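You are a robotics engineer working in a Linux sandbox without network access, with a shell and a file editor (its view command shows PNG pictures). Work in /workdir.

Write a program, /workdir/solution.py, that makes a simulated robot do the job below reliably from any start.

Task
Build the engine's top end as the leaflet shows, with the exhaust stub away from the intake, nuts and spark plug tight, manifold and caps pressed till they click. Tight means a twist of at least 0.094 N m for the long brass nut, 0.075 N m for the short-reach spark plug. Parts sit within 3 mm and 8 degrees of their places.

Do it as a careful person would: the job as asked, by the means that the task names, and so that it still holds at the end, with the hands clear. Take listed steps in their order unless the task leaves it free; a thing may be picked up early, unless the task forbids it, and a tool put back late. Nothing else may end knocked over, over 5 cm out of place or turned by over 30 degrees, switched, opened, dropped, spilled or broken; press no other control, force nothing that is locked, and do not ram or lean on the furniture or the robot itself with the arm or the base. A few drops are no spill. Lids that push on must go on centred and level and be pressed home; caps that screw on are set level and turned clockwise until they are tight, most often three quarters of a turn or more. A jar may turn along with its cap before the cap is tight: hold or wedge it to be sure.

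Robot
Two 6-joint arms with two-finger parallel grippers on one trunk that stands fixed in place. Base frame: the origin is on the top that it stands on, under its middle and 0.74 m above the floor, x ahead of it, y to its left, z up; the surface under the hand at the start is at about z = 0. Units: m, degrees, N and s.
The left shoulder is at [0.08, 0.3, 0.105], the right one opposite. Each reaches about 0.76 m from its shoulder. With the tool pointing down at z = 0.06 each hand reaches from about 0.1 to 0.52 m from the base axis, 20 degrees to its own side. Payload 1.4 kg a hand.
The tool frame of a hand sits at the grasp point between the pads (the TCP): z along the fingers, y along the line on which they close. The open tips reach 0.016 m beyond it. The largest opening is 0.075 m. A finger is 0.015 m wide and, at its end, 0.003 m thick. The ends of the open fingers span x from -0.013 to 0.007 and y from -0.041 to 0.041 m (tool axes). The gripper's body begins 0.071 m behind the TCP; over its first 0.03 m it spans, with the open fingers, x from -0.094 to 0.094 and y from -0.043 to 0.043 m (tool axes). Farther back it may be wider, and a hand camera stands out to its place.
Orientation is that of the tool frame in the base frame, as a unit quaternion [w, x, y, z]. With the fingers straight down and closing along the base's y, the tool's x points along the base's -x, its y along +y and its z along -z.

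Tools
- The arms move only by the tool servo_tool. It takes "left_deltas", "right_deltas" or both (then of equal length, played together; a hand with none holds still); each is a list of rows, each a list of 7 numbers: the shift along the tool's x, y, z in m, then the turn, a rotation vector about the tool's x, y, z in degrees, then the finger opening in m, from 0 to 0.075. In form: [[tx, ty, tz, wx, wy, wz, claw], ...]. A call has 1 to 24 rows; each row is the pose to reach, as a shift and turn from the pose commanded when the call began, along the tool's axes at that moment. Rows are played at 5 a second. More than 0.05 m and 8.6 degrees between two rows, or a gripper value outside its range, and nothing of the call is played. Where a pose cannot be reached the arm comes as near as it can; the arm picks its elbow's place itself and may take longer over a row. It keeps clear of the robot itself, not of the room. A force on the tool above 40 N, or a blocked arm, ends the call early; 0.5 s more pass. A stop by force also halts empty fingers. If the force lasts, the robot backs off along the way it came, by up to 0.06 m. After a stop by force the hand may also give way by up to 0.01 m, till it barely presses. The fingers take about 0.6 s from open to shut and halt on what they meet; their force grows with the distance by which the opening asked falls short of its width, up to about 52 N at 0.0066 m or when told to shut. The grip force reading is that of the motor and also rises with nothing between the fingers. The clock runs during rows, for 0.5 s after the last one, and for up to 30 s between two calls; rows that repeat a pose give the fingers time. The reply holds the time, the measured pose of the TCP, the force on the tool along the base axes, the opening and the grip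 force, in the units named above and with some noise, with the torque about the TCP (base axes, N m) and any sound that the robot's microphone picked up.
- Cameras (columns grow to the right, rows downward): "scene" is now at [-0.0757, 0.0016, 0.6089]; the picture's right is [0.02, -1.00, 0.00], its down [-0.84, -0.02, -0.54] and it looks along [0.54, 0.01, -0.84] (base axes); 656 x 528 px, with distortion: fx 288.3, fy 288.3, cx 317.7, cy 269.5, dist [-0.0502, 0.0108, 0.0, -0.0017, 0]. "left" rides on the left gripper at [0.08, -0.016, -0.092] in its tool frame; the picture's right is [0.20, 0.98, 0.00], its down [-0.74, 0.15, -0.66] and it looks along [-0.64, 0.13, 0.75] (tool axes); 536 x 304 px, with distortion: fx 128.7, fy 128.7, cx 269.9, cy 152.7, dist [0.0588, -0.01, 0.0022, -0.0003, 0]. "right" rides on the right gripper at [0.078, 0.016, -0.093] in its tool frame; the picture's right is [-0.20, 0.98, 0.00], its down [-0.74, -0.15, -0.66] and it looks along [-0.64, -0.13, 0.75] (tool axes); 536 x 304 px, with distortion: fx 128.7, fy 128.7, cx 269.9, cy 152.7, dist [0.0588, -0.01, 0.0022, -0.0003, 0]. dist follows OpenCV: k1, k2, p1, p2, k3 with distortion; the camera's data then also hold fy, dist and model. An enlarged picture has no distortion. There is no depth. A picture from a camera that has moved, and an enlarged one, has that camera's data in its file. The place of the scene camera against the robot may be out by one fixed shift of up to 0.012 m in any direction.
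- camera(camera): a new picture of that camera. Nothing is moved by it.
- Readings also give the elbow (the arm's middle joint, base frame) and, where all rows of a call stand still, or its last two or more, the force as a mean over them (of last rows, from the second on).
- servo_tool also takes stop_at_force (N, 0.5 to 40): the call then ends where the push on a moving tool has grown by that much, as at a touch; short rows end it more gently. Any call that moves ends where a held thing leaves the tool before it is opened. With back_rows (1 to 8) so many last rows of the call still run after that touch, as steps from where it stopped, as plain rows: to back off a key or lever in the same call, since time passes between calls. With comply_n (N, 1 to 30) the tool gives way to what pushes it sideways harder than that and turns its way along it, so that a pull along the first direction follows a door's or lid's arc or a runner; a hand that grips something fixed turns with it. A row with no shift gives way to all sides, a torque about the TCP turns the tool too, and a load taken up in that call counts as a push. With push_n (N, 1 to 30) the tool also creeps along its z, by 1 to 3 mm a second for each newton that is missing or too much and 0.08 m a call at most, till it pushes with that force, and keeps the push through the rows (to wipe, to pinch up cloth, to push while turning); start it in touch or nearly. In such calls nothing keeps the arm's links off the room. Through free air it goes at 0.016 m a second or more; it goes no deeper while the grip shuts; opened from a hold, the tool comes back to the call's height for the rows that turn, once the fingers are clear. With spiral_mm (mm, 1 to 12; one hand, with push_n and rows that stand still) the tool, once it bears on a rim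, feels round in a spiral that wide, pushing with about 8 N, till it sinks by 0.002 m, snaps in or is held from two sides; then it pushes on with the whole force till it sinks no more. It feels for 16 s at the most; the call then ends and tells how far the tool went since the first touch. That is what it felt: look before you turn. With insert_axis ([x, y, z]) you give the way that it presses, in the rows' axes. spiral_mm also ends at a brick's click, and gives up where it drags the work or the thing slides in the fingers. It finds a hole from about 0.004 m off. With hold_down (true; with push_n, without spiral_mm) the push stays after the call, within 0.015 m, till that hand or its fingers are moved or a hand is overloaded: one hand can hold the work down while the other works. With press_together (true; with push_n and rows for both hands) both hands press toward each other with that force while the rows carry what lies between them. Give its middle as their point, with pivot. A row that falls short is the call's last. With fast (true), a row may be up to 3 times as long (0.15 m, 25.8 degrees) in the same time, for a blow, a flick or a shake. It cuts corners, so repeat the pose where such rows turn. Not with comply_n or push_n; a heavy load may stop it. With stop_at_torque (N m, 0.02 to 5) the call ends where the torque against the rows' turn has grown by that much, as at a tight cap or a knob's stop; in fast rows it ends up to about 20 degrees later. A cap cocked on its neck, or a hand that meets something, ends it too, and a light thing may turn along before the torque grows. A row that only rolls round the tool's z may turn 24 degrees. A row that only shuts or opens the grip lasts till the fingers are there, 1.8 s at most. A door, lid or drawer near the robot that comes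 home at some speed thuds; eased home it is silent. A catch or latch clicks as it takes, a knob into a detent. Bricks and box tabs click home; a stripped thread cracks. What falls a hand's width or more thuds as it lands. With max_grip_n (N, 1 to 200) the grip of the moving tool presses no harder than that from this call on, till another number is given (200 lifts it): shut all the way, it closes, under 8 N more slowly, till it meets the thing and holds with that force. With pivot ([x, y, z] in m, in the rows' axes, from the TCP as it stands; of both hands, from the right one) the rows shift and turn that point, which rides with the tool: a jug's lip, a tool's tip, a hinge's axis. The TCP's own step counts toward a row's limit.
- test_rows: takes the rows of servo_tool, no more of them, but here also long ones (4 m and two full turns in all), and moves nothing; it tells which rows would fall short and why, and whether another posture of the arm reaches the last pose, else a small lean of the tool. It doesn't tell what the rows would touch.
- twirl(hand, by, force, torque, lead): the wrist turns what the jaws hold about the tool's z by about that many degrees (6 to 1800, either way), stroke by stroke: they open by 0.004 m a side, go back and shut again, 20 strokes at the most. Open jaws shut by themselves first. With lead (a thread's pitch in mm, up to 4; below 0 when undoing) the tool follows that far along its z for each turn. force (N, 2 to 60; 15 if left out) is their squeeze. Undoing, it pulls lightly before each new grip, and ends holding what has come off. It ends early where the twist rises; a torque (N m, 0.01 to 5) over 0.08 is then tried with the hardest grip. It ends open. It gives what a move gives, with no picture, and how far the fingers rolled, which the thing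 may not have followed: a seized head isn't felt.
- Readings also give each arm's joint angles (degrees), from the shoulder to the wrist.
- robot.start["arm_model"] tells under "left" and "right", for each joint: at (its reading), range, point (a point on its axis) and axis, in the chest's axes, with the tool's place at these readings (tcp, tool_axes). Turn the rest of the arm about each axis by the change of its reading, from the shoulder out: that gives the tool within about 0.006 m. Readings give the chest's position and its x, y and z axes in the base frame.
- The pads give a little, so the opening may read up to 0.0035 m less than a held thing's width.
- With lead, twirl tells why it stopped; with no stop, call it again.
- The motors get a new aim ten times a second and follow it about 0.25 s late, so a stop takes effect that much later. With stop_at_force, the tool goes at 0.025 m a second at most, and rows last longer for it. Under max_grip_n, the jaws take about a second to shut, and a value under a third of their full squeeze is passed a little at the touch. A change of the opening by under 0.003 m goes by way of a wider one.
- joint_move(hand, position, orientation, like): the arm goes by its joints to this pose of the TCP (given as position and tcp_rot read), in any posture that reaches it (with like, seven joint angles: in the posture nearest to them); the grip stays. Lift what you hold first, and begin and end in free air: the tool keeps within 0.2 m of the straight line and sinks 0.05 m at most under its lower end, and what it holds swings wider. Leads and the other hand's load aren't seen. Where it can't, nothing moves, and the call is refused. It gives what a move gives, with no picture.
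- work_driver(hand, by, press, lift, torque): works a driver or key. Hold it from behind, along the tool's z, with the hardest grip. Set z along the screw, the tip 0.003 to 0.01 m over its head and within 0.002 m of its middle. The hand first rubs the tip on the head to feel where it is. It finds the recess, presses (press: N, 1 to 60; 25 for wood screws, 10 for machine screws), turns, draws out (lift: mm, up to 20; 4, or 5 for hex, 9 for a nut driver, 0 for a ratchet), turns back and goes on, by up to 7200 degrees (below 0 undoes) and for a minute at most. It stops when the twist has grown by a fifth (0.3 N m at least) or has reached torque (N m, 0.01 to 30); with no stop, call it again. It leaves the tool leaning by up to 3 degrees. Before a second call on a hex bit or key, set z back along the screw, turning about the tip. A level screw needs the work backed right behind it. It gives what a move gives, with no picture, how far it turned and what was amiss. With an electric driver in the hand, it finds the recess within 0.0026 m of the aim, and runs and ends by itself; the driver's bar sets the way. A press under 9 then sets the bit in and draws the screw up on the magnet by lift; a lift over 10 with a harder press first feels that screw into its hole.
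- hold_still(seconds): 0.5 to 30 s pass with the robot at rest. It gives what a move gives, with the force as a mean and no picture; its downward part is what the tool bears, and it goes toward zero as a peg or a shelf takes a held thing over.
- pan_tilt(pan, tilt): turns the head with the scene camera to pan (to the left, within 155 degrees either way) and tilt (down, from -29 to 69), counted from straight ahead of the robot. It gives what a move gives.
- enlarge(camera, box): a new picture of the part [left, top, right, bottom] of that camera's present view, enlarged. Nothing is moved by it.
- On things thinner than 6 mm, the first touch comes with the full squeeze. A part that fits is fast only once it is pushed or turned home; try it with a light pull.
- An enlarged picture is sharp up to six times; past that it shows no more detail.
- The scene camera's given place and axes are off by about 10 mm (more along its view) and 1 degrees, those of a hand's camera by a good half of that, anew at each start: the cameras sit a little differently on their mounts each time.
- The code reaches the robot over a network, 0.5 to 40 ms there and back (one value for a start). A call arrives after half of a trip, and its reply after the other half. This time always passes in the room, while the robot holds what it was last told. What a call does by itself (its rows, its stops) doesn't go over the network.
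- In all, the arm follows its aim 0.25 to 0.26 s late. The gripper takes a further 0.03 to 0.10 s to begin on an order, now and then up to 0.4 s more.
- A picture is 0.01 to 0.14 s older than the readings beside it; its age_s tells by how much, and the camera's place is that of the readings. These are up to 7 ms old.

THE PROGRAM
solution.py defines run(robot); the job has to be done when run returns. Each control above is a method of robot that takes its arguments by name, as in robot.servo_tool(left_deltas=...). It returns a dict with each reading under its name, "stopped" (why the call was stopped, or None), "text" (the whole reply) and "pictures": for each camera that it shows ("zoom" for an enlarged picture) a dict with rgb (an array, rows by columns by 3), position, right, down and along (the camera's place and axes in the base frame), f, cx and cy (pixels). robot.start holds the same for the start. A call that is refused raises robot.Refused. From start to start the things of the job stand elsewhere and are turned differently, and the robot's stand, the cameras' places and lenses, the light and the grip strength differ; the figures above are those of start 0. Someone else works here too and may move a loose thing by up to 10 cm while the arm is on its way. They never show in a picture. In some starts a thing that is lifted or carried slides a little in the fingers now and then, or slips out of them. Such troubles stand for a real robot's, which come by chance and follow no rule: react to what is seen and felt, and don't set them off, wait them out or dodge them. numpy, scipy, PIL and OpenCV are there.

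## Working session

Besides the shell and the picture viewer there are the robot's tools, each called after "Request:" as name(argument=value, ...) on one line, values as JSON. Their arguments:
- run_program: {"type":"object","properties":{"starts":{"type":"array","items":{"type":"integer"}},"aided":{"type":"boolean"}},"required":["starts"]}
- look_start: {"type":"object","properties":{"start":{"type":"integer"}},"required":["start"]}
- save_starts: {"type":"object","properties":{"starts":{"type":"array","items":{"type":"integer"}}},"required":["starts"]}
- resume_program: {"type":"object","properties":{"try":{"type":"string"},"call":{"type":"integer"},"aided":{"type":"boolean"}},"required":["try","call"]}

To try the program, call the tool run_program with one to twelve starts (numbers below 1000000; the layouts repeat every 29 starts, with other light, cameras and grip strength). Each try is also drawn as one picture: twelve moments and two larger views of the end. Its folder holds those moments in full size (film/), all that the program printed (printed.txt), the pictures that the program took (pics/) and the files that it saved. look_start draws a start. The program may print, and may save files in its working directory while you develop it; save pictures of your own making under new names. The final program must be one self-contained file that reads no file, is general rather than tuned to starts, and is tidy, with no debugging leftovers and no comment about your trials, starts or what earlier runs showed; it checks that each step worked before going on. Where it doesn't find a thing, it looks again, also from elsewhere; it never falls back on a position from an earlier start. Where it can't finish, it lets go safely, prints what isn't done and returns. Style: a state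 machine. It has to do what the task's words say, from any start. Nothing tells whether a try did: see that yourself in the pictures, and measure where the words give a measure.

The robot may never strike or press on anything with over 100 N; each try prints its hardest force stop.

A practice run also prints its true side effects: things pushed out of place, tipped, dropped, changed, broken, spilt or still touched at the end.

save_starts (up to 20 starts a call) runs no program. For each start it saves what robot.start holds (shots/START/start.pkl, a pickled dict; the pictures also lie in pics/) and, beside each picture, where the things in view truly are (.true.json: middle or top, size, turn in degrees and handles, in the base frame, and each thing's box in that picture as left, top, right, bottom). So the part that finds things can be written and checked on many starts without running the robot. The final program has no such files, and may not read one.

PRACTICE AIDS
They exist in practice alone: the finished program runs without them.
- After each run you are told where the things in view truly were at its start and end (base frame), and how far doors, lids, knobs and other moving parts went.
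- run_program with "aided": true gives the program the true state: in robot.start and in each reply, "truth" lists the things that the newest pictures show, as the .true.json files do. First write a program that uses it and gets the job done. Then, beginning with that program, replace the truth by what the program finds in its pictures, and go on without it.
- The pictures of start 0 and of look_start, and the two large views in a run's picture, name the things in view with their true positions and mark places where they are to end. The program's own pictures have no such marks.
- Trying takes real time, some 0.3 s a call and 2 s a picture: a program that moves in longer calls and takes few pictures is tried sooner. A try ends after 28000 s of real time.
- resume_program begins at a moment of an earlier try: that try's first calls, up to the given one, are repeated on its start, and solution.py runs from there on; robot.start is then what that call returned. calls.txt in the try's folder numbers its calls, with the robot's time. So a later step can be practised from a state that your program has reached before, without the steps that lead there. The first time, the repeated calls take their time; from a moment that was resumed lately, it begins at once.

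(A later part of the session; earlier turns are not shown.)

```bash
cd /workdir && wc -l src/*.py && cat src/k_builder.py
```

```text
   216 src/a_geometry.py
   242 src/b_shapes.py
   196 src/c_vision.py
   158 src/d_kinematics.py
   149 src/e_world.py
   230 src/f_seeing.py
   256 src/g_robot.py
   311 src/h_planning.py
   153 src/i_surveying.py
   198 src/j_handling.py
   360 src/k_builder.py
  2469 total


# ---------------------------------------------------------------- the state machine

class State(enum.Enum):
    WAKE = "wake"
    SURVEY = "survey"
    SEARCH = "search"
    PEER = "peer"
    CHOOSE = "choose"
    APPROACH = "approach"
    TAKE = "take"
    SET_DOWN = "set_down"
    OFFER = "offer"
    ALIGN = "align"
    ENTER = "enter"
    SLIDE = "slide"
    SCREW = "screw"
    TIGHTEN = "tighten"
    PRESS = "press"
    RELEASE = "release"
    CHECK = "check"
    REGRIP = "regrip"
    RECOVER = "recover"
    FINISH = "finish"
    DONE = "done"


class Builder:
    """Each state is the method of that name. It does one thing and returns the state to go on with."""

    PATIENCE = 14

    def __init__(self, robot):
        self.world = World()
        self.rig = Rig(robot, self.world)
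        self.todo = list(STEPS)
        self.arm = self.part = self.grasp = self.stage = self.fitter = None
        self.calibrated = self.guided = self.fast = False
        self.failed, self.setbacks, self.offers = [], [], 0

    @property
    def step(self):
        return self.todo[0]

    def work(self, state):
        while state is not State.DONE:
            snapshot(self, state)  #D
            try:
                state = getattr(self, state.value)()
            except Setback as setback:
                note("SETBACK", setback)  #D
                self.setbacks.append(str(setback))
                state = State.RECOVER
            if len(self.setbacks) >= self.PATIENCE and state is not State.DONE:
                state = State.FINISH

    # -- finding

    def wake(self):
        rig = self.rig
        for arm in rig.arms:
            arm.play(arm.rows([READY], 45))
            find_mount(arm)
            arm.play(arm.rows([PARKED], 45))
        rig.call("pan_tilt", pan=0, tilt=64)
        rig.lenses["scene"] = View(rig.call("camera", camera="scene")["pictures"]["scene"])
        find_bench(rig)
        find_leaflet(rig)
        return State.SURVEY

    def survey(self):
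        world, rig = self.world, self.rig
        rig.park()
        views = scene_tiles(rig)
        for view in views:
            anchor(world, view, rig.head_pose)
        for view in views:
            view.T = rig.head_pose()
        for kind in KINDS:
            discover(world, views, kind, open_ground(world))
        world.unseen = table_spots(world)
        for view in views:
            world.unseen = world.unseen[~in_sight(view, world.unseen, world.bodies())]
        if not self.calibrated:
            for arm in rig.arms:
                find_arm(arm)
            self.calibrated = True
        return State.SEARCH

    def search(self):
        """Looks with a hand's camera at parts that showed faintly and, while one is missing, where no picture has."""
        world, doubts = self.world, self.world.doubts
        blind = world.unseen[:0] if world.complete else world.unseen
        if not doubts and not len(blind):
            return State.CHOOSE
        views, seen = look_out(self.rig, np.array([*(part.middle for part in doubts), *blind]))
        world.unseen = np.delete(world.unseen, np.flatnonzero(seen[len(doubts):]), 0)
        note("looked", len(views), len(world.unseen))  #D
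        for part in itertools.compress(doubts, seen):
            part.score = CLEAR
            if views:
                confirm(world, max(views, key=lambda view: view.inside(part.middle)), part)
        for kind in KINDS:
            discover(world, views, kind, open_ground(world))
        return State.SEARCH

    def peer(self):
        """Looks from close by at a part that seems to be beyond gripping."""
        world = self.world
        part = max(world.loose(self.step.kind), key=lambda each: each.eye[2])
        world.parts.remove(part)
        if part.eye[2] < 400:
            world.mirages.append(part)
        discover(world, look_out(self.rig, part.middle[None])[0], part.kind, open_ground(world))
        return State.SEARCH

    # -- fetching

    def plan(self, parts, arms):
        plans = [(Planner(self.world, arms, self.step, part, self.failed).plan(part.T), part) for part in parts]
        (cost, grasp, stage), part = min(plans, key=lambda each: each[0].cost)
        if grasp:
            self.arm, self.part, self.grasp, self.stage = grasp.arm, part, grasp, stage
            note("plan", cost, self.arm.hand, grasp.lean, grasp.why, grasp.grounded, part.middle, stage and tilt_of(stage.T))  #D
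        return grasp is not None

    def choose(self):
        if not self.todo:
            return State.FINISH
        parts = self.world.loose(self.step.kind)
        if not parts:
            self.setbacks += ["the part is nowhere to be seen"] * (self.PATIENCE // 2)
            self.world.unseen, self.world.mirages = table_spots(self.world), []
            return State.SEARCH
        if not self.plan(parts, self.rig.arms):
            self.setbacks.append("there is no way to grip the part")
            return State.PEER
        return State.APPROACH

    def approach(self):
        arm, part = self.arm, self.part
        arm.other.make_way(part.middle)
        arm.travel(arm.told(self.grasp.over(HOVER)), claw=self.grasp.opening)
        view = arm.look(part.middle, min(380.0, 1.2 * zoom_for(part.kind)))
        anchor(self.world, view, arm.camera_pose)
        confirm(self.world, view, part)
        if part.suspect:
            self.world.parts.remove(part)
            self.world.mirages.append(part)
            raise Setback("the part isn't where it was seen")
        if not self.plan([part], [arm]):
            return State.CHOOSE
        return State.TAKE

    def take(self):
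        arm, grasp, part = self.arm, self.grasp, self.part
        if norm(gap(arm.tool, grasp.over(HOVER))) > 25:
            self.failed.append((arm, arm.tool))
            self.offers += 1
            if self.offers % 4:
                return State.APPROACH
            arm.travel(arm.told(grasp.over(HOVER)))
        self.failed.append((arm, grasp.tool))
        arm.claw, self.offers = grasp.opening, 0
        arm.settle(grasp.over(4), 1.0, 3.0, 3)
        if grasp.grounded:
            arm.move(shift(z=1) @ grasp.tool, 8)
            arm.play([arm.bearing(grasp.tool, 5 if part.kind.height < 4 else 2)])
        else:
            arm.settle(grasp.tool, 1.2, 1.5, 2, 10)
        if gap(grasp.tool, arm.tool)[2] > 4 and grasp.snug:
            arm.play([arm.told(shift(*aside) @ grasp.tool) for aside in (*coil(2.5, 14), (0, 0))])
        if gap(grasp.tool, arm.tool)[2] > 4:
            raise Setback("a finger landed on something")
        arm.jaws(0, max_grip_n=part.kind.squeeze)
        nominal = inv(grasp_pose(grasp.hold, grasp.azimuth, grasp.lean))
        note("closed", arm.opening, gap(grasp.tool, arm.tool))  #D
        if not self.gripping:
            raise Setback("the fingers missed the part")
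        self.world.parts.remove(part)
        arm.held, arm.grip = part, nudged(nominal, gap(nominal, inv(arm.tool) @ grasp.T) * (1, 0, 1, 0, 1, 0))
        if arm.move(shift(z=16) @ grasp.tool, 8)[2] > 12.5:
            arm.move(grasp.tool)
            self.let_go(grasp.opening)
            raise Setback("what the fingers hold doesn't come up")
        arm.move(grasp.over(HOVER), 12)
        return State.SET_DOWN if self.stage else State.OFFER

    @property
    def gripping(self):
        kind = self.part.kind
        return any(hold.width - 4.5 < self.arm.opening < hold.width * (1.18 if kind.period == 60 else 1.02) + 0.5
                   for hold in kind.holds)

    def set_down(self):
        """Puts the part on the table, to be taken again in a better way."""
        arm, part = self.arm, self.part
        stage = self.stage or Planner(self.world, [arm], self.step, part, []).rest(self.grasp)
        tool = shift(z=part.kind.underside(stage.T) - part.kind.underside(stage.tool @ arm.grip)) @ stage.tool
        arm.other.make_way(stage.T[:3, 3])
        arm.travel(arm.told(stage.over(HOVER)))
        anchor(self.world, arm.look(stage.T[:3, 3], 220), arm.camera_pose)
        arm.move(shift(z=-3) @ tool, 5)
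        part.T, part.eye = arm.tool @ arm.grip, arm.camera_pose()[:3, 3]
        self.let_go(stage.opening)
        arm.move(stage.over(HOVER), 10)
        return State.CHOOSE

    def let_go(self, opening):
        arm = self.arm
        arm.held = self.stage = None
        self.world.parts.append(self.part)
        arm.play([arm.aim] * 3, [arm.opening + 3.5, opening, opening], max_grip_n=200)

    # -- fitting

    def place(self):
        placing = Placing(self.arm, self.step, self.arm.grip, max(self.grasp.width, self.arm.opening), self.world.solids())
        note("placing", placing.cost, yaw_of(placing.seat), placing.release, placing.swing)  #D
        self.fitter = Fitter(self.arm, self.step, placing)
        return placing.cost < math.inf

    def offer(self):
        arm = self.arm
        self.offers += 1
        if self.offers > 8 or not self.place():
            self.setbacks.append("the part can't be fitted as it is held")
            return State.SET_DOWN
        if norm(gap(arm.tool, self.fitter.hover)) > 12:
            arm.travel(arm.told(self.fitter.hover))
            anchor(self.world, arm.look(self.step.seat[:3, 3] * (1, 1, 0.7), 220), arm.camera_pose)
        if not self.gripping:
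            raise Setback("the part has slipped")
        inspect(arm)
        return State.ALIGN if self.place() and norm(gap(arm.tool, self.fitter.hover)) < 20 else State.OFFER

    def align(self):
        self.arm.settle(self.fitter.tool(self.step.entry + 3), 0.7, 1.5, 3)
        self.rig.heard.clear()
        self.fast = False
        return State.PRESS if self.step.clicks else State.ENTER

    def onward(self, state):
        """That state if the part is on its guide; else the part is lifted to be offered again."""
        if self.guided:
            return state
        self.arm.move(self.fitter.hover, 10)
        return State.OFFER

    def enter(self):
        fitter, thread = self.fitter, self.step.thread
        self.guided = fitter.enter(min(2.5 + 0.5 * self.offers, 4.5))
        self.guided = self.guided and (not thread or fitter.engage())
        return self.onward(State.SCREW if thread else State.SLIDE)

    def slide(self):
        release = self.fitter.placing.release
        height = self.fitter.lower(release - (0.5 if release else 4), release + 1.5)
        self.guided = self.fast = height < min(self.step.entry - 6, self.step.slide[2] + 20)
        return self.onward(State.RELEASE)

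    def screw(self):
        self.fitter.run_down(min(self.fitter.offset[2] + 1.5, self.step.thread.depth))
        return State.TIGHTEN

    def tighten(self):
        self.fast = any(self.fitter.tighten() for _ in range(6))
        return State.RELEASE

    def press(self):
        self.guided = self.fitter.lower(1, 7.5) < 11
        self.guided = self.fast = self.guided and self.fitter.press()
        self.fitter.ease_off(self.fitter.placing.opening if self.fast else 0)
        return self.onward(State.RELEASE)

    def release(self):
        arm, fitter = self.arm, self.fitter
        self.part.T = arm.tool @ arm.grip
        note("released", fitter.offset)  #D
        self.let_go(fitter.placing.opening)
        arm.move(fitter.hover, 15)
        return State.CHECK

    def check(self):
        world, arm, part, step, seat = self.world, self.arm, self.part, self.step, self.fitter.seat
        part.T = seat
        views = self.rig.onlookers(arm, part.middle + (0, 0, step.entry / 2), part.kind.radius + step.entry / 2)
        views.append(arm.look(part.middle, zoom_for(part.kind)))
        anchor(world, views[-1], arm.camera_pose)
        score, height = height_on_guide(world, views, part, seat, step.entry)
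        if score < TRACE:
            world.parts.remove(part)
            self.guided = False
            raise Setback("the part isn't on the engine")
        if height > step.slide[1] + 2.5 or not self.fast or step.clicks and not self.fitter.clicked:
            part.T = shift(z=height) @ seat
            self.setbacks.append("the part isn't home")
            return State.REGRIP
        note("FITTED", part.kind.name)  #D
        part.fitted, self.guided = True, False
        self.todo.pop(0)
        self.failed, self.setbacks, self.offers = [], [], 0
        return State.CHOOSE

    def regrip(self):
        """Takes hold of a part that is on its guide but not home."""
        arm, fitter, part = self.arm, self.fitter, self.part
        if norm(gap(arm.tool, fitter.hover)) > 12:
            arm.travel(arm.told(fitter.hover))
        height = part.T[2, 3] - fitter.seat[2, 3]
        arm.settle(fitter.tool(max(height, fitter.placing.release)), 1.5, 2.0, 2, 10)
        arm.jaws(0, max_grip_n=part.kind.squeeze)
        if not self.gripping:
            raise Setback("the fingers missed the part")
        self.world.parts.remove(part)
        arm.held = part
        if self.step.clicks:
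            return State.PRESS
        return State.ENTER if height > self.step.entry - 3.5 else State.SCREW if self.step.thread else State.SLIDE

    # -- when something has gone wrong

    def recover(self):
        arm = self.arm
        if self.world.leaflet is None:
            return State.WAKE
        if arm and arm.held and self.guided:
            return State.RELEASE
        if arm and arm.held and arm.opening < 3:
            arm.held = None
        if arm and room(arm, arm.q, self.world.solids(), arm.opening, arm.carried) < 8:
            if not arm.held:
                arm.jaws(min(75, max(arm.opening + 6, self.grasp.opening)), max_grip_n=200)
            higher = raised(arm, arm.q, 30)
            arm.play(arm.rows([arm.q if higher is None else higher], 10))
        if arm and arm.other.watching and "reach" in self.setbacks[-1]:
            arm.other.park()
        if arm and arm.held:
            return State.SET_DOWN if self.stage or not self.gripping or self.offers > 2 else State.OFFER
        if self.guided:
            return State.CHECK
        return State.CHOOSE if self.world.complete and self.calibrated else State.SURVEY

    def finish(self):
        """Lets go, clears the hands and tells what isn't done."""
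        endings = [self.recover] if self.setbacks else []
        endings += [lambda: self.arm and self.arm.held and (self.release if self.guided else self.set_down)()]
        for ending in endings + [arm.park for arm in self.rig.arms if self.world.leaflet is not None]:
            try:
                ending()
            except Setback as setback:
                print("While stopping:", setback)
        if self.todo:
            print(f"Not done ({self.setbacks[-1]}):", ", ".join(step.kind.name for step in self.todo))
        return State.DONE


def run(robot):
    Builder(robot).work(State.WAKE)
```

```bash
cd /workdir && cat src/j_handling.py src/h_planning.py
```

```text
# ---------------------------------------------------------------- handling a part

def zoom_for(kind):
    return min(520.0, 12000 / kind.radius)


def coil(radius, count):
    """Level steps along a spiral that widens to a radius."""
    return [radius * ((k + 1) / count) ** 0.7 * turn(2, 54 * k)[:2, 0] for k in range(count)]


def inspect(arm):
    """Measures how the held part sits in the fingers."""
    world, kind = arm.world, arm.held.kind
    middle = apply(arm.tool @ arm.grip, kind.middle)
    views = arm.rig.onlookers(arm, middle - (0, 0, 15), kind.radius + 20)
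    views.append(arm.look(middle - (0, 0, 8), zoom_for(kind)))
    anchor(world, views[-1], arm.camera_pose)
    T = arm.tool @ arm.grip
    spread = spread_in(arm.tool, (2, 0.25, 2, 0.4, 4, 0.4))
    guesses = [about(T, kind.middle)(np.r_[0, 0, 0, tilt * arm.tool[:3, 1]]) for tilt in (0, -8, 8, -18, 18)]
    guesses = [T, follow(views[-1], kind, guesses, spread, world.bodies(), 8, views[-1].T[:3, 2])[1]]
    guesses += [shift(*depth * unit(middle - views[-1].eye)) @ guesses[1] for depth in (-4, 4)]
    spins = range(0, kind.period, 15) if kind.facets < kind.period <= 180 else [0]
    spread = spread + spread_in(T, (0, 0, 0, 0, 0, 8 if len(spins) > 1 else 0))
    score, T = max((match(views, kind, guess, spread, world.bodies(), 7) for guess in guesses), key=lambda e: e[0])
    score, T = max((match(views, kind, T @ turn(2, spin), spread, world.bodies()) for spin in spins), key=lambda e: e[0])
    note("inspect", score, [match([view], kind, T, spread / 99, world.bodies())[0] for view in views], gap(arm.grip, inv(arm.tool) @ T))  #D
    mark_part(views, kind, T)  #D
    if score < TRACE:
        raise Setback("the part doesn't show in the fingers")
    arm.grip = inv(arm.tool) @ facing_right(views, kind, T, world.bodies(), 10)


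def height_on_guide(world, views, part, seat, entry):
    """How well the pictures show the part over its seat, and how high."""
    kind, others, heights = part.kind, world.bodies(but=part), np.arange(0, entry + 3, 1.5)
    rough = np.zeros(len(heights))
    for (k, height), view in itertools.product(enumerate(heights), views):
        T, small = shift(z=height) @ seat, view.halved(1 if kind.radius > 30 else 0)
        points, along = outline(kind.shape, T, view.eye, others + view.near, 120)
        if len(points):
            rough[k] += len(points) * peak(small.slide(*small.trace(inv(view.T) @ T, points, along), 2))[0]
    spread = (1, 1, 2, 3, 3, 2) if kind.height < 4 else (0.5, 0.5, 2, 1, 1, 10 if kind.period == 60 else 2)
    found = []
    for height, spin in itertools.product({0, *heights[np.argsort(rough)[-3:]]}, (0, 20, 40) if kind.period == 60 else [0]):
        score, T = match(views, kind, shift(z=height) @ seat @ turn(2, spin), spread, others, 6)
        score *= max(likeness(view, kind, T, others + view.near) for view in views)
        found.append((score - 0.04 * max(0.0, norm(gap(seat, T)[:2]) - 1.2), T))
    score, T = max(found, key=lambda each: each[0])
    note("check", kind.name, score, [match([view], kind, T, [0.1] * 6, others)[0] for view in views], gap(seat, T), "home", found[0][0])  #D
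    mark_part(views, kind, T)  #D
    return score, T[2, 3] - seat[2, 3]


class Fitter:
    """Moves a held part along and about the upright line through its seat."""

    def __init__(self, arm, step, placing):
        self.arm, self.step, self.placing, self.seat = arm, step, placing, placing.seat
        self.aside = np.zeros(2)

    def tool(self, height, aside=(0, 0), yaw=0.0):
        return shift(*(self.aside + aside), height) @ self.seat @ turn(2, yaw) @ inv(self.arm.grip)

    @property
    def hover(self):
        return self.tool(self.step.entry + Placing.ABOVE)

    @property
    def offset(self):
        """Where the part is against its seat."""
        return gap(self.seat, self.arm.tool @ self.arm.grip)

    def spiral(self, height, radius, rows=20):
        """Poses that feel round in a widening spiral, and twist a part to and fro that fits only one way round."""
        kind = self.step.kind
        twist = math.degrees(0.4 * radius / kind.radius) if kind.period >= 180 else 0
        return [self.tool(height, aside, twist * math.sin(0.63 * k)) for k, aside in enumerate(coil(radius, rows))]

    def enter(self, radius):
        """Lowers the part onto its guide, and feels round where it lands beside that."""
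        arm, entry, thread = self.arm, self.step.entry, self.step.thread
        inside = entry - (0.55 * (entry - thread.depth) if thread else 4)
        arm.move(self.tool(entry - 5), 3)
        note("peck", self.offset, "sunk", entry - self.offset[2])  #D
        if self.offset[2] > inside:
            arm.play([arm.told(T) for T in (*self.spiral(entry - 3.5, radius), self.tool(entry - 5), self.tool(entry - 7))])
            note("stir", self.offset, "sunk", entry - self.offset[2])  #D
        if self.offset[2] < inside and not self.astray:
            self.aside = self.offset[:2] * (1.0 if thread else 0.0)
            return True
        return False

    @property
    def astray(self):
        return norm(self.offset[:2]) > (4 if self.step.kind.radius < 30 else 6)

    def lower(self, goal, enough):
        """Slides the part toward a height till it is low enough, and shakes it where it sticks. Gives its height."""
        arm, stuck = self.arm, 0
        while self.offset[2] > enough and stuck < 5:
            before = self.offset[2]
            if stuck:
                deeper = max(goal, before - 4 - stuck)
                arm.settle(self.tool(before + 2), 0.6, 9, 2)
                arm.play([arm.told(T) for T in (self.tool(deeper), *self.spiral(deeper, 2 + stuck / 2), self.tool(deeper))])
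            else:
                arm.move(self.tool(max(goal, before - 14)), 7)
            note("lower", stuck, self.offset)  #D
            if self.astray:
                return math.inf
            stuck = 0 if self.offset[2] < before - 3 else stuck + (2 if before < self.step.slide[2] else 1)
        return self.offset[2]

    # -- parts that click

    @property
    def clicked(self):
        sounds = [sound for sound in self.arm.rig.heard if sound in ("snap", "click", "pop")]
        return bool(sounds) and sounds[-1] != "pop"

    def press(self):
        """Presses ever harder till the part clicks, and rubs it round on the way."""
        arm = self.arm
        for force, radius in ((6, 0), (10, 0), (14, 0), (4, 3), (12, 0), (15, 1.5), (20, 0)):
            if not self.clicked:
                poses = self.spiral(self.offset[2], radius, 14) if radius else [self.tool(self.offset[2] - 1)]
                arm.play(arm.rows([arm.bearing(T, force) for T in poses], 6, 3))
                note("press", force, radius, self.offset)  #D
        return self.clicked

    def ease_off(self, claw):
        """Takes the push off the part. The fingers let go while some of it is left, so that they can't pull it off."""
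        arm = self.arm
        here = self.tool(self.offset[2])
        lighter = arm.rows([arm.bearing(here, 5)], 5, 2)
        freed = [arm.bearing(here, force) for force in (4, 2.5, 1, -1)]
        arm.play(lighter + freed, [0] * len(lighter) + [claw] * len(freed))

    # -- parts that screw

    @property
    def stroke(self):
        """The yaws from and to which the hand turns, where possible a whole number of flats apart."""
        back, forth = self.placing.swing
        slack = (back + forth) % 60 if back + forth > 120 else 0
        return back - slack / 2, slack / 2 - forth

    def arc(self, height, start, end, step, push=0.0):
        yaws = np.linspace(start, end, 1 + math.ceil(abs(end - start) / step + 1e-3))[1:]
        return [self.arm.bearing(self.tool(height, yaw=yaw), push) for yaw in yaws]

    def engage(self):
        """Turns the part onto its thread, and tries with a light pull whether it has taken."""
        arm, end = self.arm, self.stroke[1]
        arm.play(self.arc(self.offset[2], 0, end, 7.5, 3), max_grip_n=25)
        height = self.offset[2]
        arm.play([arm.told(self.tool(height + lift, yaw=end)) for lift in (3, 6, 6)])
        note("pull", height, self.offset, arm.opening)  #D
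        taken = self.offset[2] < min(height + 3.5, self.step.thread.depth + 4.5)
        arm.play([arm.told(self.tool(self.offset[2] if taken else self.step.entry + 6, yaw=end))])
        return taken

    def swing_back(self, height, yaw, turning=(), **options):
        """After the rows that turn, opens the fingers and takes them back to the start of a stroke."""
        arm, start = self.arm, self.stroke[0]
        path = [*turning, turning[-1] if turning else arm.aim, *self.arc(height, yaw, start, 21)]
        arm.play(path, [0] * len(turning) + [self.placing.opening] * (len(path) - len(turning)), fast=True, **options)
        left = gap(arm.tool, self.tool(height, yaw=start))[:3]
        arm.trim = np.clip(arm.trim + 0.5 * left, -8, 8)
        note("swung", height, left, arm.trim)  #D

    def run_down(self, height):
        """Spins the part down from a height, with a grip so light that it slips round it on the seat."""
        (start, end), pitch = self.stroke, self.step.thread.pitch
        self.swing_back(height, self.offset[5])
        while height > -0.1 * pitch:
            height -= pitch * (start - end) / 360
            turning = self.arc(height, start, end, 18)
            self.swing_back(height, end, [self.arm.aim, *turning, turning[-1]], max_grip_n=9)

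    def tighten(self):
        """One stroke with the squeeze under which the part's corners force the fingers apart at twice the twist
        that is asked for. Gives whether they did."""
        arm, (start, end), flats = self.arm, self.stroke, self.step.kind.holds[0].width
        arm.jaws(0, max_grip_n=2.1 * self.step.thread.tight / (0.65 * flats / 1000))
        narrowest = arm.opening
        for yaw in np.arange(start, end + 11, -12):
            arm.play(self.arc(0, yaw, yaw - 12, 7))
            note("tighten", arm.opening, "lag", self.offset[5] - yaw + 12, "Mz", arm.rig.readings[arm.hand + "_ft_torque"][2], self.offset[:3])  #D
            narrowest = min(narrowest, arm.opening)
            if arm.opening > narrowest + 0.06 * flats and narrowest > flats - 3:
                return True
        self.swing_back(0, end)
        return False


# ---------------------------------------------------------------- planning ways and grasps

HOVER = 16.0


def balls(arm, frames):
    """Middles and radii of balls that cover the camera, the wrist and the forearm."""
    lens = apply(arm.mount, (0, 0, -12))
    on_tool = [lens, 0.65 * lens + (0, 0, -42), 0.3 * lens + (0, 0, -84), (-44, 0, -115), (-44, 0, -166)]
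    elbow, wrist = frames[2, :3, 3], frames[3, :3, 3]
    forearm = wrist + np.linspace(0, 1, 5)[:, None] * (elbow - wrist)
    return (np.r_[apply(frames[-1], on_tool), apply(frames[3], [(70, 0, 50)]), forearm],
            np.array([18, 10, 10, 42, 42, 38, 42, 40, 40, 40, 45]))


def room(arm, q, solids, opening, carried=None):
    """How far the arm at these readings stays from the solids and from itself, less a margin that grows with
    the distance from the fingertips."""
    frames = arm.frames(q)
    skin = hand_skin(opening) if carried is None else np.r_[hand_skin(opening), carried]
    middles, radii = balls(arm, frames)
    points = apply(frames[-1], skin)
    apart = np.r_[distances(solids, points, 25.0), distances(solids, middles, 70.0)]
    kept_off = np.r_[62 + 0.16 * (TIP - skin[:, 2]), [54] * 4]
    for limb, low, high, radius in ((frames[1], 40, 264, 36), (frames[0], -105, 35, kept_off)):
        x, y, z = apply(inv(limb), np.r_[points, middles[:4]]).T
        apart[:len(x)] = np.minimum(apart[:len(x)], np.sqrt(x * x + y * y + (z - np.clip(z, low, high)) ** 2) - radius)
    return float((apart - np.r_[0.04 * np.maximum(TIP - skin[:, 2], 0), radii + 4]).min())


def raised(arm, q, height):
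    """Readings with the tool that much higher, leaning outward no more than the wrist needs."""
    T = shift(z=height) @ chain(arm.hand, q)[-1]
    for lean in range(0, 80, 3):
        higher = joints(arm.hand, nudged(T, np.r_[0, 0, 0, -lean * turn(2, q[0])[:3, 1]]))
        if leeway(higher) >= min(leeway(q), 1.0) - 0.01:
            return higher
    return None


def route(arm, goal, at_a_pinch):
    """The corners of a way from the arm's aim to the goal: up, across and down. None where there is no clear one."""
    solids, opening, carried = arm.world.solids(), arm.opening, arm.carried
    ladders = []
    for q in (arm.aim, goal):
        rungs = [q] + [raised(arm, q, height) for height in (25, 55, 90, 130, 170, 210, 250)]
        ladders.append([rung for rung in rungs if rung is not None])

    others, sizes = balls(arm.other, arm.other.frames(arm.other.q))
    others, sizes = np.r_[others, apply(arm.other.tool, [(-10, 0, -25)])], np.r_[sizes, 45]

    def spare(q):
        middles, radii = balls(arm, arm.frames(q))
        apart = np.linalg.norm(middles[:, None] - others, axis=2) - radii[:, None] - sizes
        return min(apart.min() - 40, room(arm, q, solids, opening, carried))

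    def clear(a, b, enough):
        count = int(np.abs((b - a) * (8, 8, 6, 5, 3, 2.5)).sum() / 22) + 2
        return all(spare(a + (b - a) * k / (count - 1)) >= enough for k in sorted(range(count), key=lambda k: k % 4))

    pairs = sorted(itertools.product(*(range(len(ladder)) for ladder in ladders)), key=sum)
    tucks = (None, (-15, 0, 60, 0), (-35, 20, 85, 0), (-20, -55, 10, 0))
    for enough, tuck in itertools.product((14.0, 5.0, min(-3.0, spare(arm.aim) - 1))[:3 if at_a_pinch else 2], tucks):
        for up, down in pairs:
            a, b = ladders[0][up], ladders[1][down]
            across = [a, np.r_[a[0], tuck, a[5]], np.r_[b[0], tuck, b[5]], b] if tuck else [a, b]
            if all(clear(p, q, enough) for p, q in zip(across, across[1:])):
                return ladders[0][1:up + 1] + across[1:-1] + ladders[1][down::-1]
    return None


def strain(q):
    """The cost of a posture: infinite out of reach, high near the ends of the joints."""
    if leeway(q) < 1:
        return math.inf
    return (max(0.0, 6 - leeway(q)) / 4) ** 2 + (q[5] / 200) ** 2 + (q[4] / 100) ** 2 + (q[1] / 110) ** 2


def crowding(clearance):
    """The cost of having only that much room."""
    if clearance < -1:
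        return math.inf
    return (max(0.0, 6 - clearance) / 3.2) ** 3 + 3 * max(0.0, 2.2 - clearance) ** 2


def bite(points):
    """How far the deepest of some points in the tool's frame lies within the outline of the pads."""
    x, _, z = points.T
    return float(np.min([TIP - 0.5 - z, 5.5 - x, (x + 20.3 - 0.9 * z) / 1.345], 0).max(initial=-99))


def grasp_pose(hold, azimuth, lean):
    """The tool's pose in the part's frame. The camera's side of the hand rises with the lean."""
    cosine, sine = math.cos(math.radians(lean)), math.sin(math.radians(lean))
    inward = hold.depth - 6 * (abs(cosine) + abs(sine))
    height = hold.top - inward if cosine > -0.01 else hold.bottom + inward
    return turn(2, azimuth) @ shift(hold.aside * np.sign(lean), 0, height) @ turn(1, lean) @ DOWN @ shift(z=6 - TIP)


VARIANTS = sorted((a + b + c, spare, shallow, slide) for (spare, a), (shallow, b), (slide, c) in itertools.product(
    ((14, 0), (9, 0.6), (5.5, 2), (4, 5)), ((0, 0), (4, 1.5), (7, 3)), ((0, 0), (1, 0.4), (-1, 0.4), (2, 1), (-2, 1))))


class Grasp:
    """One way to take a part that has the pose T, or to set it down so. The fingers turn a part that lies askew."""

    def __init__(self, arm, kind, T, hold, azimuth, lean, skew=0.0):
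        self.arm, self.kind, self.T, self.hold, self.azimuth, self.lean = arm, kind, T, hold, azimuth, lean
        self.key = arm.hand, hold, azimuth % kind.period if kind.period else 0, lean
        self.tool = T @ grasp_pose(hold, azimuth, lean)
        cornered = kind.period == 60 and azimuth % 60 != 0
        self.width = hold.width * (1.15 if cornered else 1)
        self.span = (self.width + 11 * math.sin(math.radians(abs(skew)))) / math.cos(math.radians(skew))
        self.opening, self.grounded, self.snug, self.whole_cost = self.width + 14, False, False, None
        slant = 180 - tilt_of(self.tool)
        self.cost = math.inf
        if slant < 62:
            self.cost = (slant / 35) ** 2 + (4 * self.tool[2, 1]) ** 2 + kind.holds.index(hold) + 3 * cornered
            across = -SIDE[arm.hand] * (self.tool[1, 3] - arm.world.base[1, 3])
            self.cost += strain(arm.reading(self.tool)) + (max(0.0, across - 80) / 40) ** 2 + abs(skew) / 4
        if self.cost < math.inf and leeway(arm.reading(self.over(HOVER))) < 0.5:
            self.cost = math.inf

    def over(self, margin):
        """The tool's pose, raised till the fingertips are that far above the part."""
        top = apply(self.T, self.kind.corners)[:, 2].max()
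        return shift(z=top + margin - apply(self.tool, TOE)[:, 2].min()) @ self.tool

    def fitted(self, solids):
        """Chooses the opening, the height and the spot on the part that suit the surroundings. Gives the whole cost."""
        if self.whole_cost is None:
            self.whole_cost = math.inf
            breadth = solids[:, 4:6].max(1) if self.kind.height < 2 else solids[:, 4:6].min(1)
            below = (breadth + solids[:, 6] > 16) & (solids[:, 7] < max(18, self.kind.underside(self.T) + 1.5))
            if self.cost < math.inf and self._room(shift(z=9) @ self.tool, self.span, solids[below], solids[~below]) > -4:
                self._vary(solids[below], solids[~below])
        return self.whole_cost

    def _room(self, tool, opening, floors, walls):
        q, lens = self.arm.reading(tool), apply(tool @ self.arm.mount, [(0, 0, -12)])
        return min(room(self.arm, q, walls, opening), distances(floors, lens)[0] - 21) if leeway(q) >= 0.5 else -99

    def _vary(self, floors, walls):
        plain, hold, thickness, tries = self.tool, self.hold, self.kind.height, 5
        flat = 30 if hold.width > 50 else 0
        band = np.array(list(itertools.product(np.linspace(-flat, flat, 1 + flat), [self.width / 2],
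                                               np.linspace(hold.bottom, hold.top, 9))))
        bands = [apply(self.T @ turn(2, self.azimuth), band * (1, side, 1)) for side in (1, -1)]
        for price, spare, shallow, slide in VARIANTS:
            cost, opening = self.cost + price, self.span + spare
            if cost >= self.whole_cost or not tries:
                break
            tool = shift(*slide * (11 if flat else 2.5) * unit(plain[:2, 0])) @ plain
            skin = np.r_[hand_skin(opening), toes(self.width), toes((self.width + opening) / 2)]
            points, margins = apply(tool, skin), 0.05 * (TIP - skin[:, 2])
            lift = float((floor_under(floors, points, 1.2) + margins - points[:, 2]).max())
            tool = shift(z=max(shallow, lift)) @ tool
            depth = min(bite(apply(inv(tool), each)) for each in bands)
            cost += 0.4 * max(0.0, 5 - depth) + 2.5 * max(0.0, min(3.0, 0.4 * thickness) - depth)
            tips = min(distances(walls, apply(tool, skin[skin[:, 2] > 0][:-2 * len(TOE) * 2])).min(),
                       distances(walls, apply(tool, toes(self.width))).min() + 1.5)
            if opening <= 75 and depth > min(2.0, 0.45 * thickness - 1.3) and cost + crowding(tips) < self.whole_cost:
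                cost, tries = cost + crowding(min(tips, self._room(tool, opening, floors, walls))), tries - 1
                if cost < self.whole_cost:
                    under = [floor_under(floors, apply(tool, toes(opening)), margin) for margin in (-3, 3)]
                    self.whole_cost, self.tool, self.opening, self.snug = cost, tool, opening, tips < 2.5
                    self.grounded = lift > shallow - 1.5 and (np.ptp(under) < 1 or thickness < 2)
                    self.why = f"spare {spare} shallow {shallow} slide {slide} lift {lift:.1f} bite {depth:.1f} tips {tips:.1f}"  #D


def leans(kind, hold):
    """The leans at which the pads close on a hold and not on something wider."""
    wider = kind.corners[np.abs(kind.corners[:, 1]) > 0.58 * hold.width]
    return [lean for lean in range(-180, 180, 5) if bite(apply(inv(grasp_pose(hold, 0, lean)), wider)) < -2]


def grasps(arms, kind, T, skew=0.0):
    """The reachable ways to take a part, not yet checked for room."""
    T = about(T, kind.middle)(np.r_[np.zeros(5), skew])
    flipped = about(T, kind.middle)(np.r_[0, 0, 0, 180 * T[:3, 1]])
    poses = [each for each in (T, flipped) if each[2, 2] > -0.5] if kind.reversible else [T]
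    found = []
    for P, hold in itertools.product(poses, kind.holds):
        for lean, azimuth in itertools.product(leans(kind, hold), range(0, 360, kind.facets or 15)):
            _, across, up, _ = (P @ turn(2, azimuth) @ turn(1, lean))[2]
            if up > 0.45 and abs(across) < 0.54:
                found += [Grasp(arm, kind, P, hold, azimuth, lean, skew) for arm in arms]
    return [grasp for grasp in found if grasp.cost < math.inf]


class Placing:
    """The best way for an arm to bring a part, which has the pose grip in the tool's frame, to its seat: how the
    part is turned, how high it is let go, and how far it can be turned back and forth there."""

    ABOVE = 9.0

    def __init__(self, arm, step, grip, width, solids):
        def free(seat, height):
            q = arm.reading(shift(z=height) @ seat @ inv(grip))
            return room(arm, q, solids, self.opening) + 2 if leeway(q) >= 1 else -99.0

        def swing(seat, way):
            return next((a for a in range(0, 90, 6) if min(free(seat @ turn(2, way * (a + 6)), height)
                                                           for height in (0, step.entry + 4)) < 1.5), 90)

        self.cost, self.seat, self.release, self.swing = math.inf, step.seat, 0.0, (0, 0)
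        self.opening = 7 + (1.155 * step.kind.holds[0].width if step.thread else width)
        least, best, most = step.slide
        options = []
        for yaw in range(0, 360, 15 if step.kind.period < 180 else step.kind.period):
            seat = step.seat @ turn(2, yaw)
            over = arm.reading(shift(z=step.entry + self.ABOVE) @ seat @ inv(grip))
            options.append((strain(over) + ((180 - tilt_of(grip)) / 35) ** 2, yaw, seat))
        for cost, _, seat in sorted(options, key=lambda each: each[:2]):
            for release in range(least, most + 1, 4):
                total = cost + (3 + 0.06 * release if release > best else 0)
                if total >= self.cost:
                    break
                total, swings = total + crowding(free(seat, release)), (0, 0)
                if step.thread and total < self.cost:
                    swings = swing(seat, 1), swing(seat, -1)
                    total += 400 / sum(swings) - 2 if sum(swings) >= 72 else math.inf
                if total < self.cost:
                    self.cost, self.seat, self.release, self.swing = total, seat, release, swings
            if step.thread and self.cost < math.inf:
                break


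Plan = collections.namedtuple("Plan", "cost grasp stage", defaults=[math.inf, None, None])
Plan.__doc__ = """How to take a part and, if it can't go to its seat at once, how to set it down on the way."""


class Planner:
    """Finds how to get a part to its seat. Grasps like those that have failed cost more."""

    def __init__(self, world, arms, step, part, failed):
        self.world, self.arms, self.step, self.kind, self.failed = world, arms, step, part.kind, failed
        self.solids = world.solids(but=part)
        self._placings = {}

    def placing_cost(self, grasp):
        hand, hold, azimuth, lean = grasp.key
        key = hand, hold, azimuth if self.kind.facets == 180 else 0, lean
        if self.kind is REED:
            key = grasp.key
        if key not in self._placings:
            grip = inv(grasp_pose(*key[1:]))
            self._placings[key] = Placing(grasp.arm, self.step, grip, grasp.width, self.solids).cost
        return self._placings[key]

    def options(self, T, skews=(0,)):
        found = [grasp for skew in skews for grasp in grasps(self.arms, self.kind, T, skew)]
        for grasp, (arm, tool) in itertools.product(found, self.failed):
            if arm is grasp.arm:
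                grasp.cost += 2.5 * max(0.0, 1 - norm(gap(tool, grasp.tool)) / 45)
        return sorted(found, key=lambda grasp: grasp.cost)

    def direct(self, options, best=Plan()):
        """The cheapest of the grasps with which the part can be fitted."""
        for grasp in sorted(options, key=lambda each: each.cost + (each.lean / 35) ** 2):
            if grasp.cost + (grasp.lean / 35) ** 2 < best.cost and abs(grasp.lean) <= 65:
                placing = self.placing_cost(grasp)
                if grasp.cost + placing < best.cost and grasp.fitted(self.solids) + placing < best.cost:
                    best = Plan(grasp.whole_cost + placing, grasp)
        return best

    def stages(self):
        """For each arm, the free spot on the table that suits it best."""
        spots = np.array([(x, y, 0.0) for x in range(-210, 160, 15) for y in range(-450, 451, 15)])
        taken = np.r_[self.solids[self.solids[:, 7] > 0], self.world.blind]
        free = np.minimum(beside(taken, spots).min(0) - self.kind.radius, 45)
        reaches = [np.linalg.norm((spots - apply(self.world.base, foot(arm.hand)))[:, :2], axis=1) for arm in self.arms]
        return [spots[np.argmax(free - 0.2 * abs(reach - 320) - 0.03 * abs(spots[:, 1]))] for reach in reaches]

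    def rest(self, grasp):
        """How to set the part down much as it lay when it was taken with that grasp."""
        (x, y, _), lift = self.stages()[0], -self.kind.underside(grasp.T)
        middle = apply(grasp.T, self.kind.middle)
        poses = [shift(x, y, lift) @ turn(2, yaw) @ shift(*-middle[:2]) @ grasp.T for yaw in range(0, 360, 20)]
        options = [Grasp(grasp.arm, self.kind, T, grasp.hold, grasp.azimuth, grasp.lean) for T in poses]
        return min(options + [grasp], key=lambda each: each.fitted(self.solids) + 50 * (each is grasp))

    def plan(self, T):
        best, round_and_upright = Plan(), not self.kind.facets and abs(T[2, 2]) > 0.8
        for skews in ((0,), (15, -15), (30, -30))[:1 if round_and_upright else 3]:
            if best.cost > 30:
                options = self.options(T, skews)
                best = self.direct(options, best)
                best = self.staged(T, options, best) if best.cost > 11 else best
        return best

    def staged(self, T, options, best):
        """The cheapest way to set the part down where it can be taken better, if that is cheaper than the best so far."""
        firsts = collections.defaultdict(list)
        for grasp in options:
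            firsts[grasp.key].append(grasp)
        now = self.kind.tilt(T)
        for tilt in (tilt for tilt in self.kind.rests if tilt == 0 or 30 < abs(tilt) < now + 20):
            for (arm, spot), yaw in itertools.product(zip(self.arms, self.stages()),
                                                      range(0, 360 if tilt else self.kind.period or 1, 30)):
                seconds = grasps([arm], self.kind, self.kind.resting(*spot, yaw, tilt))
                onward = 4 + self.direct(seconds, Plan(25 + abs(tilt) / 5 if abs(tilt) < now - 20 else math.inf)).cost
                for second in seconds:
                    for first in firsts[second.key]:
                        if all(cost() + second.cost + onward < best.cost
                               for cost in (lambda: first.cost, lambda: first.fitted(self.solids))):
                            cost = first.whole_cost + second.fitted(self.solids) + onward
                            best = Plan(cost, first, second) if cost < best.cost else best
        return best
```

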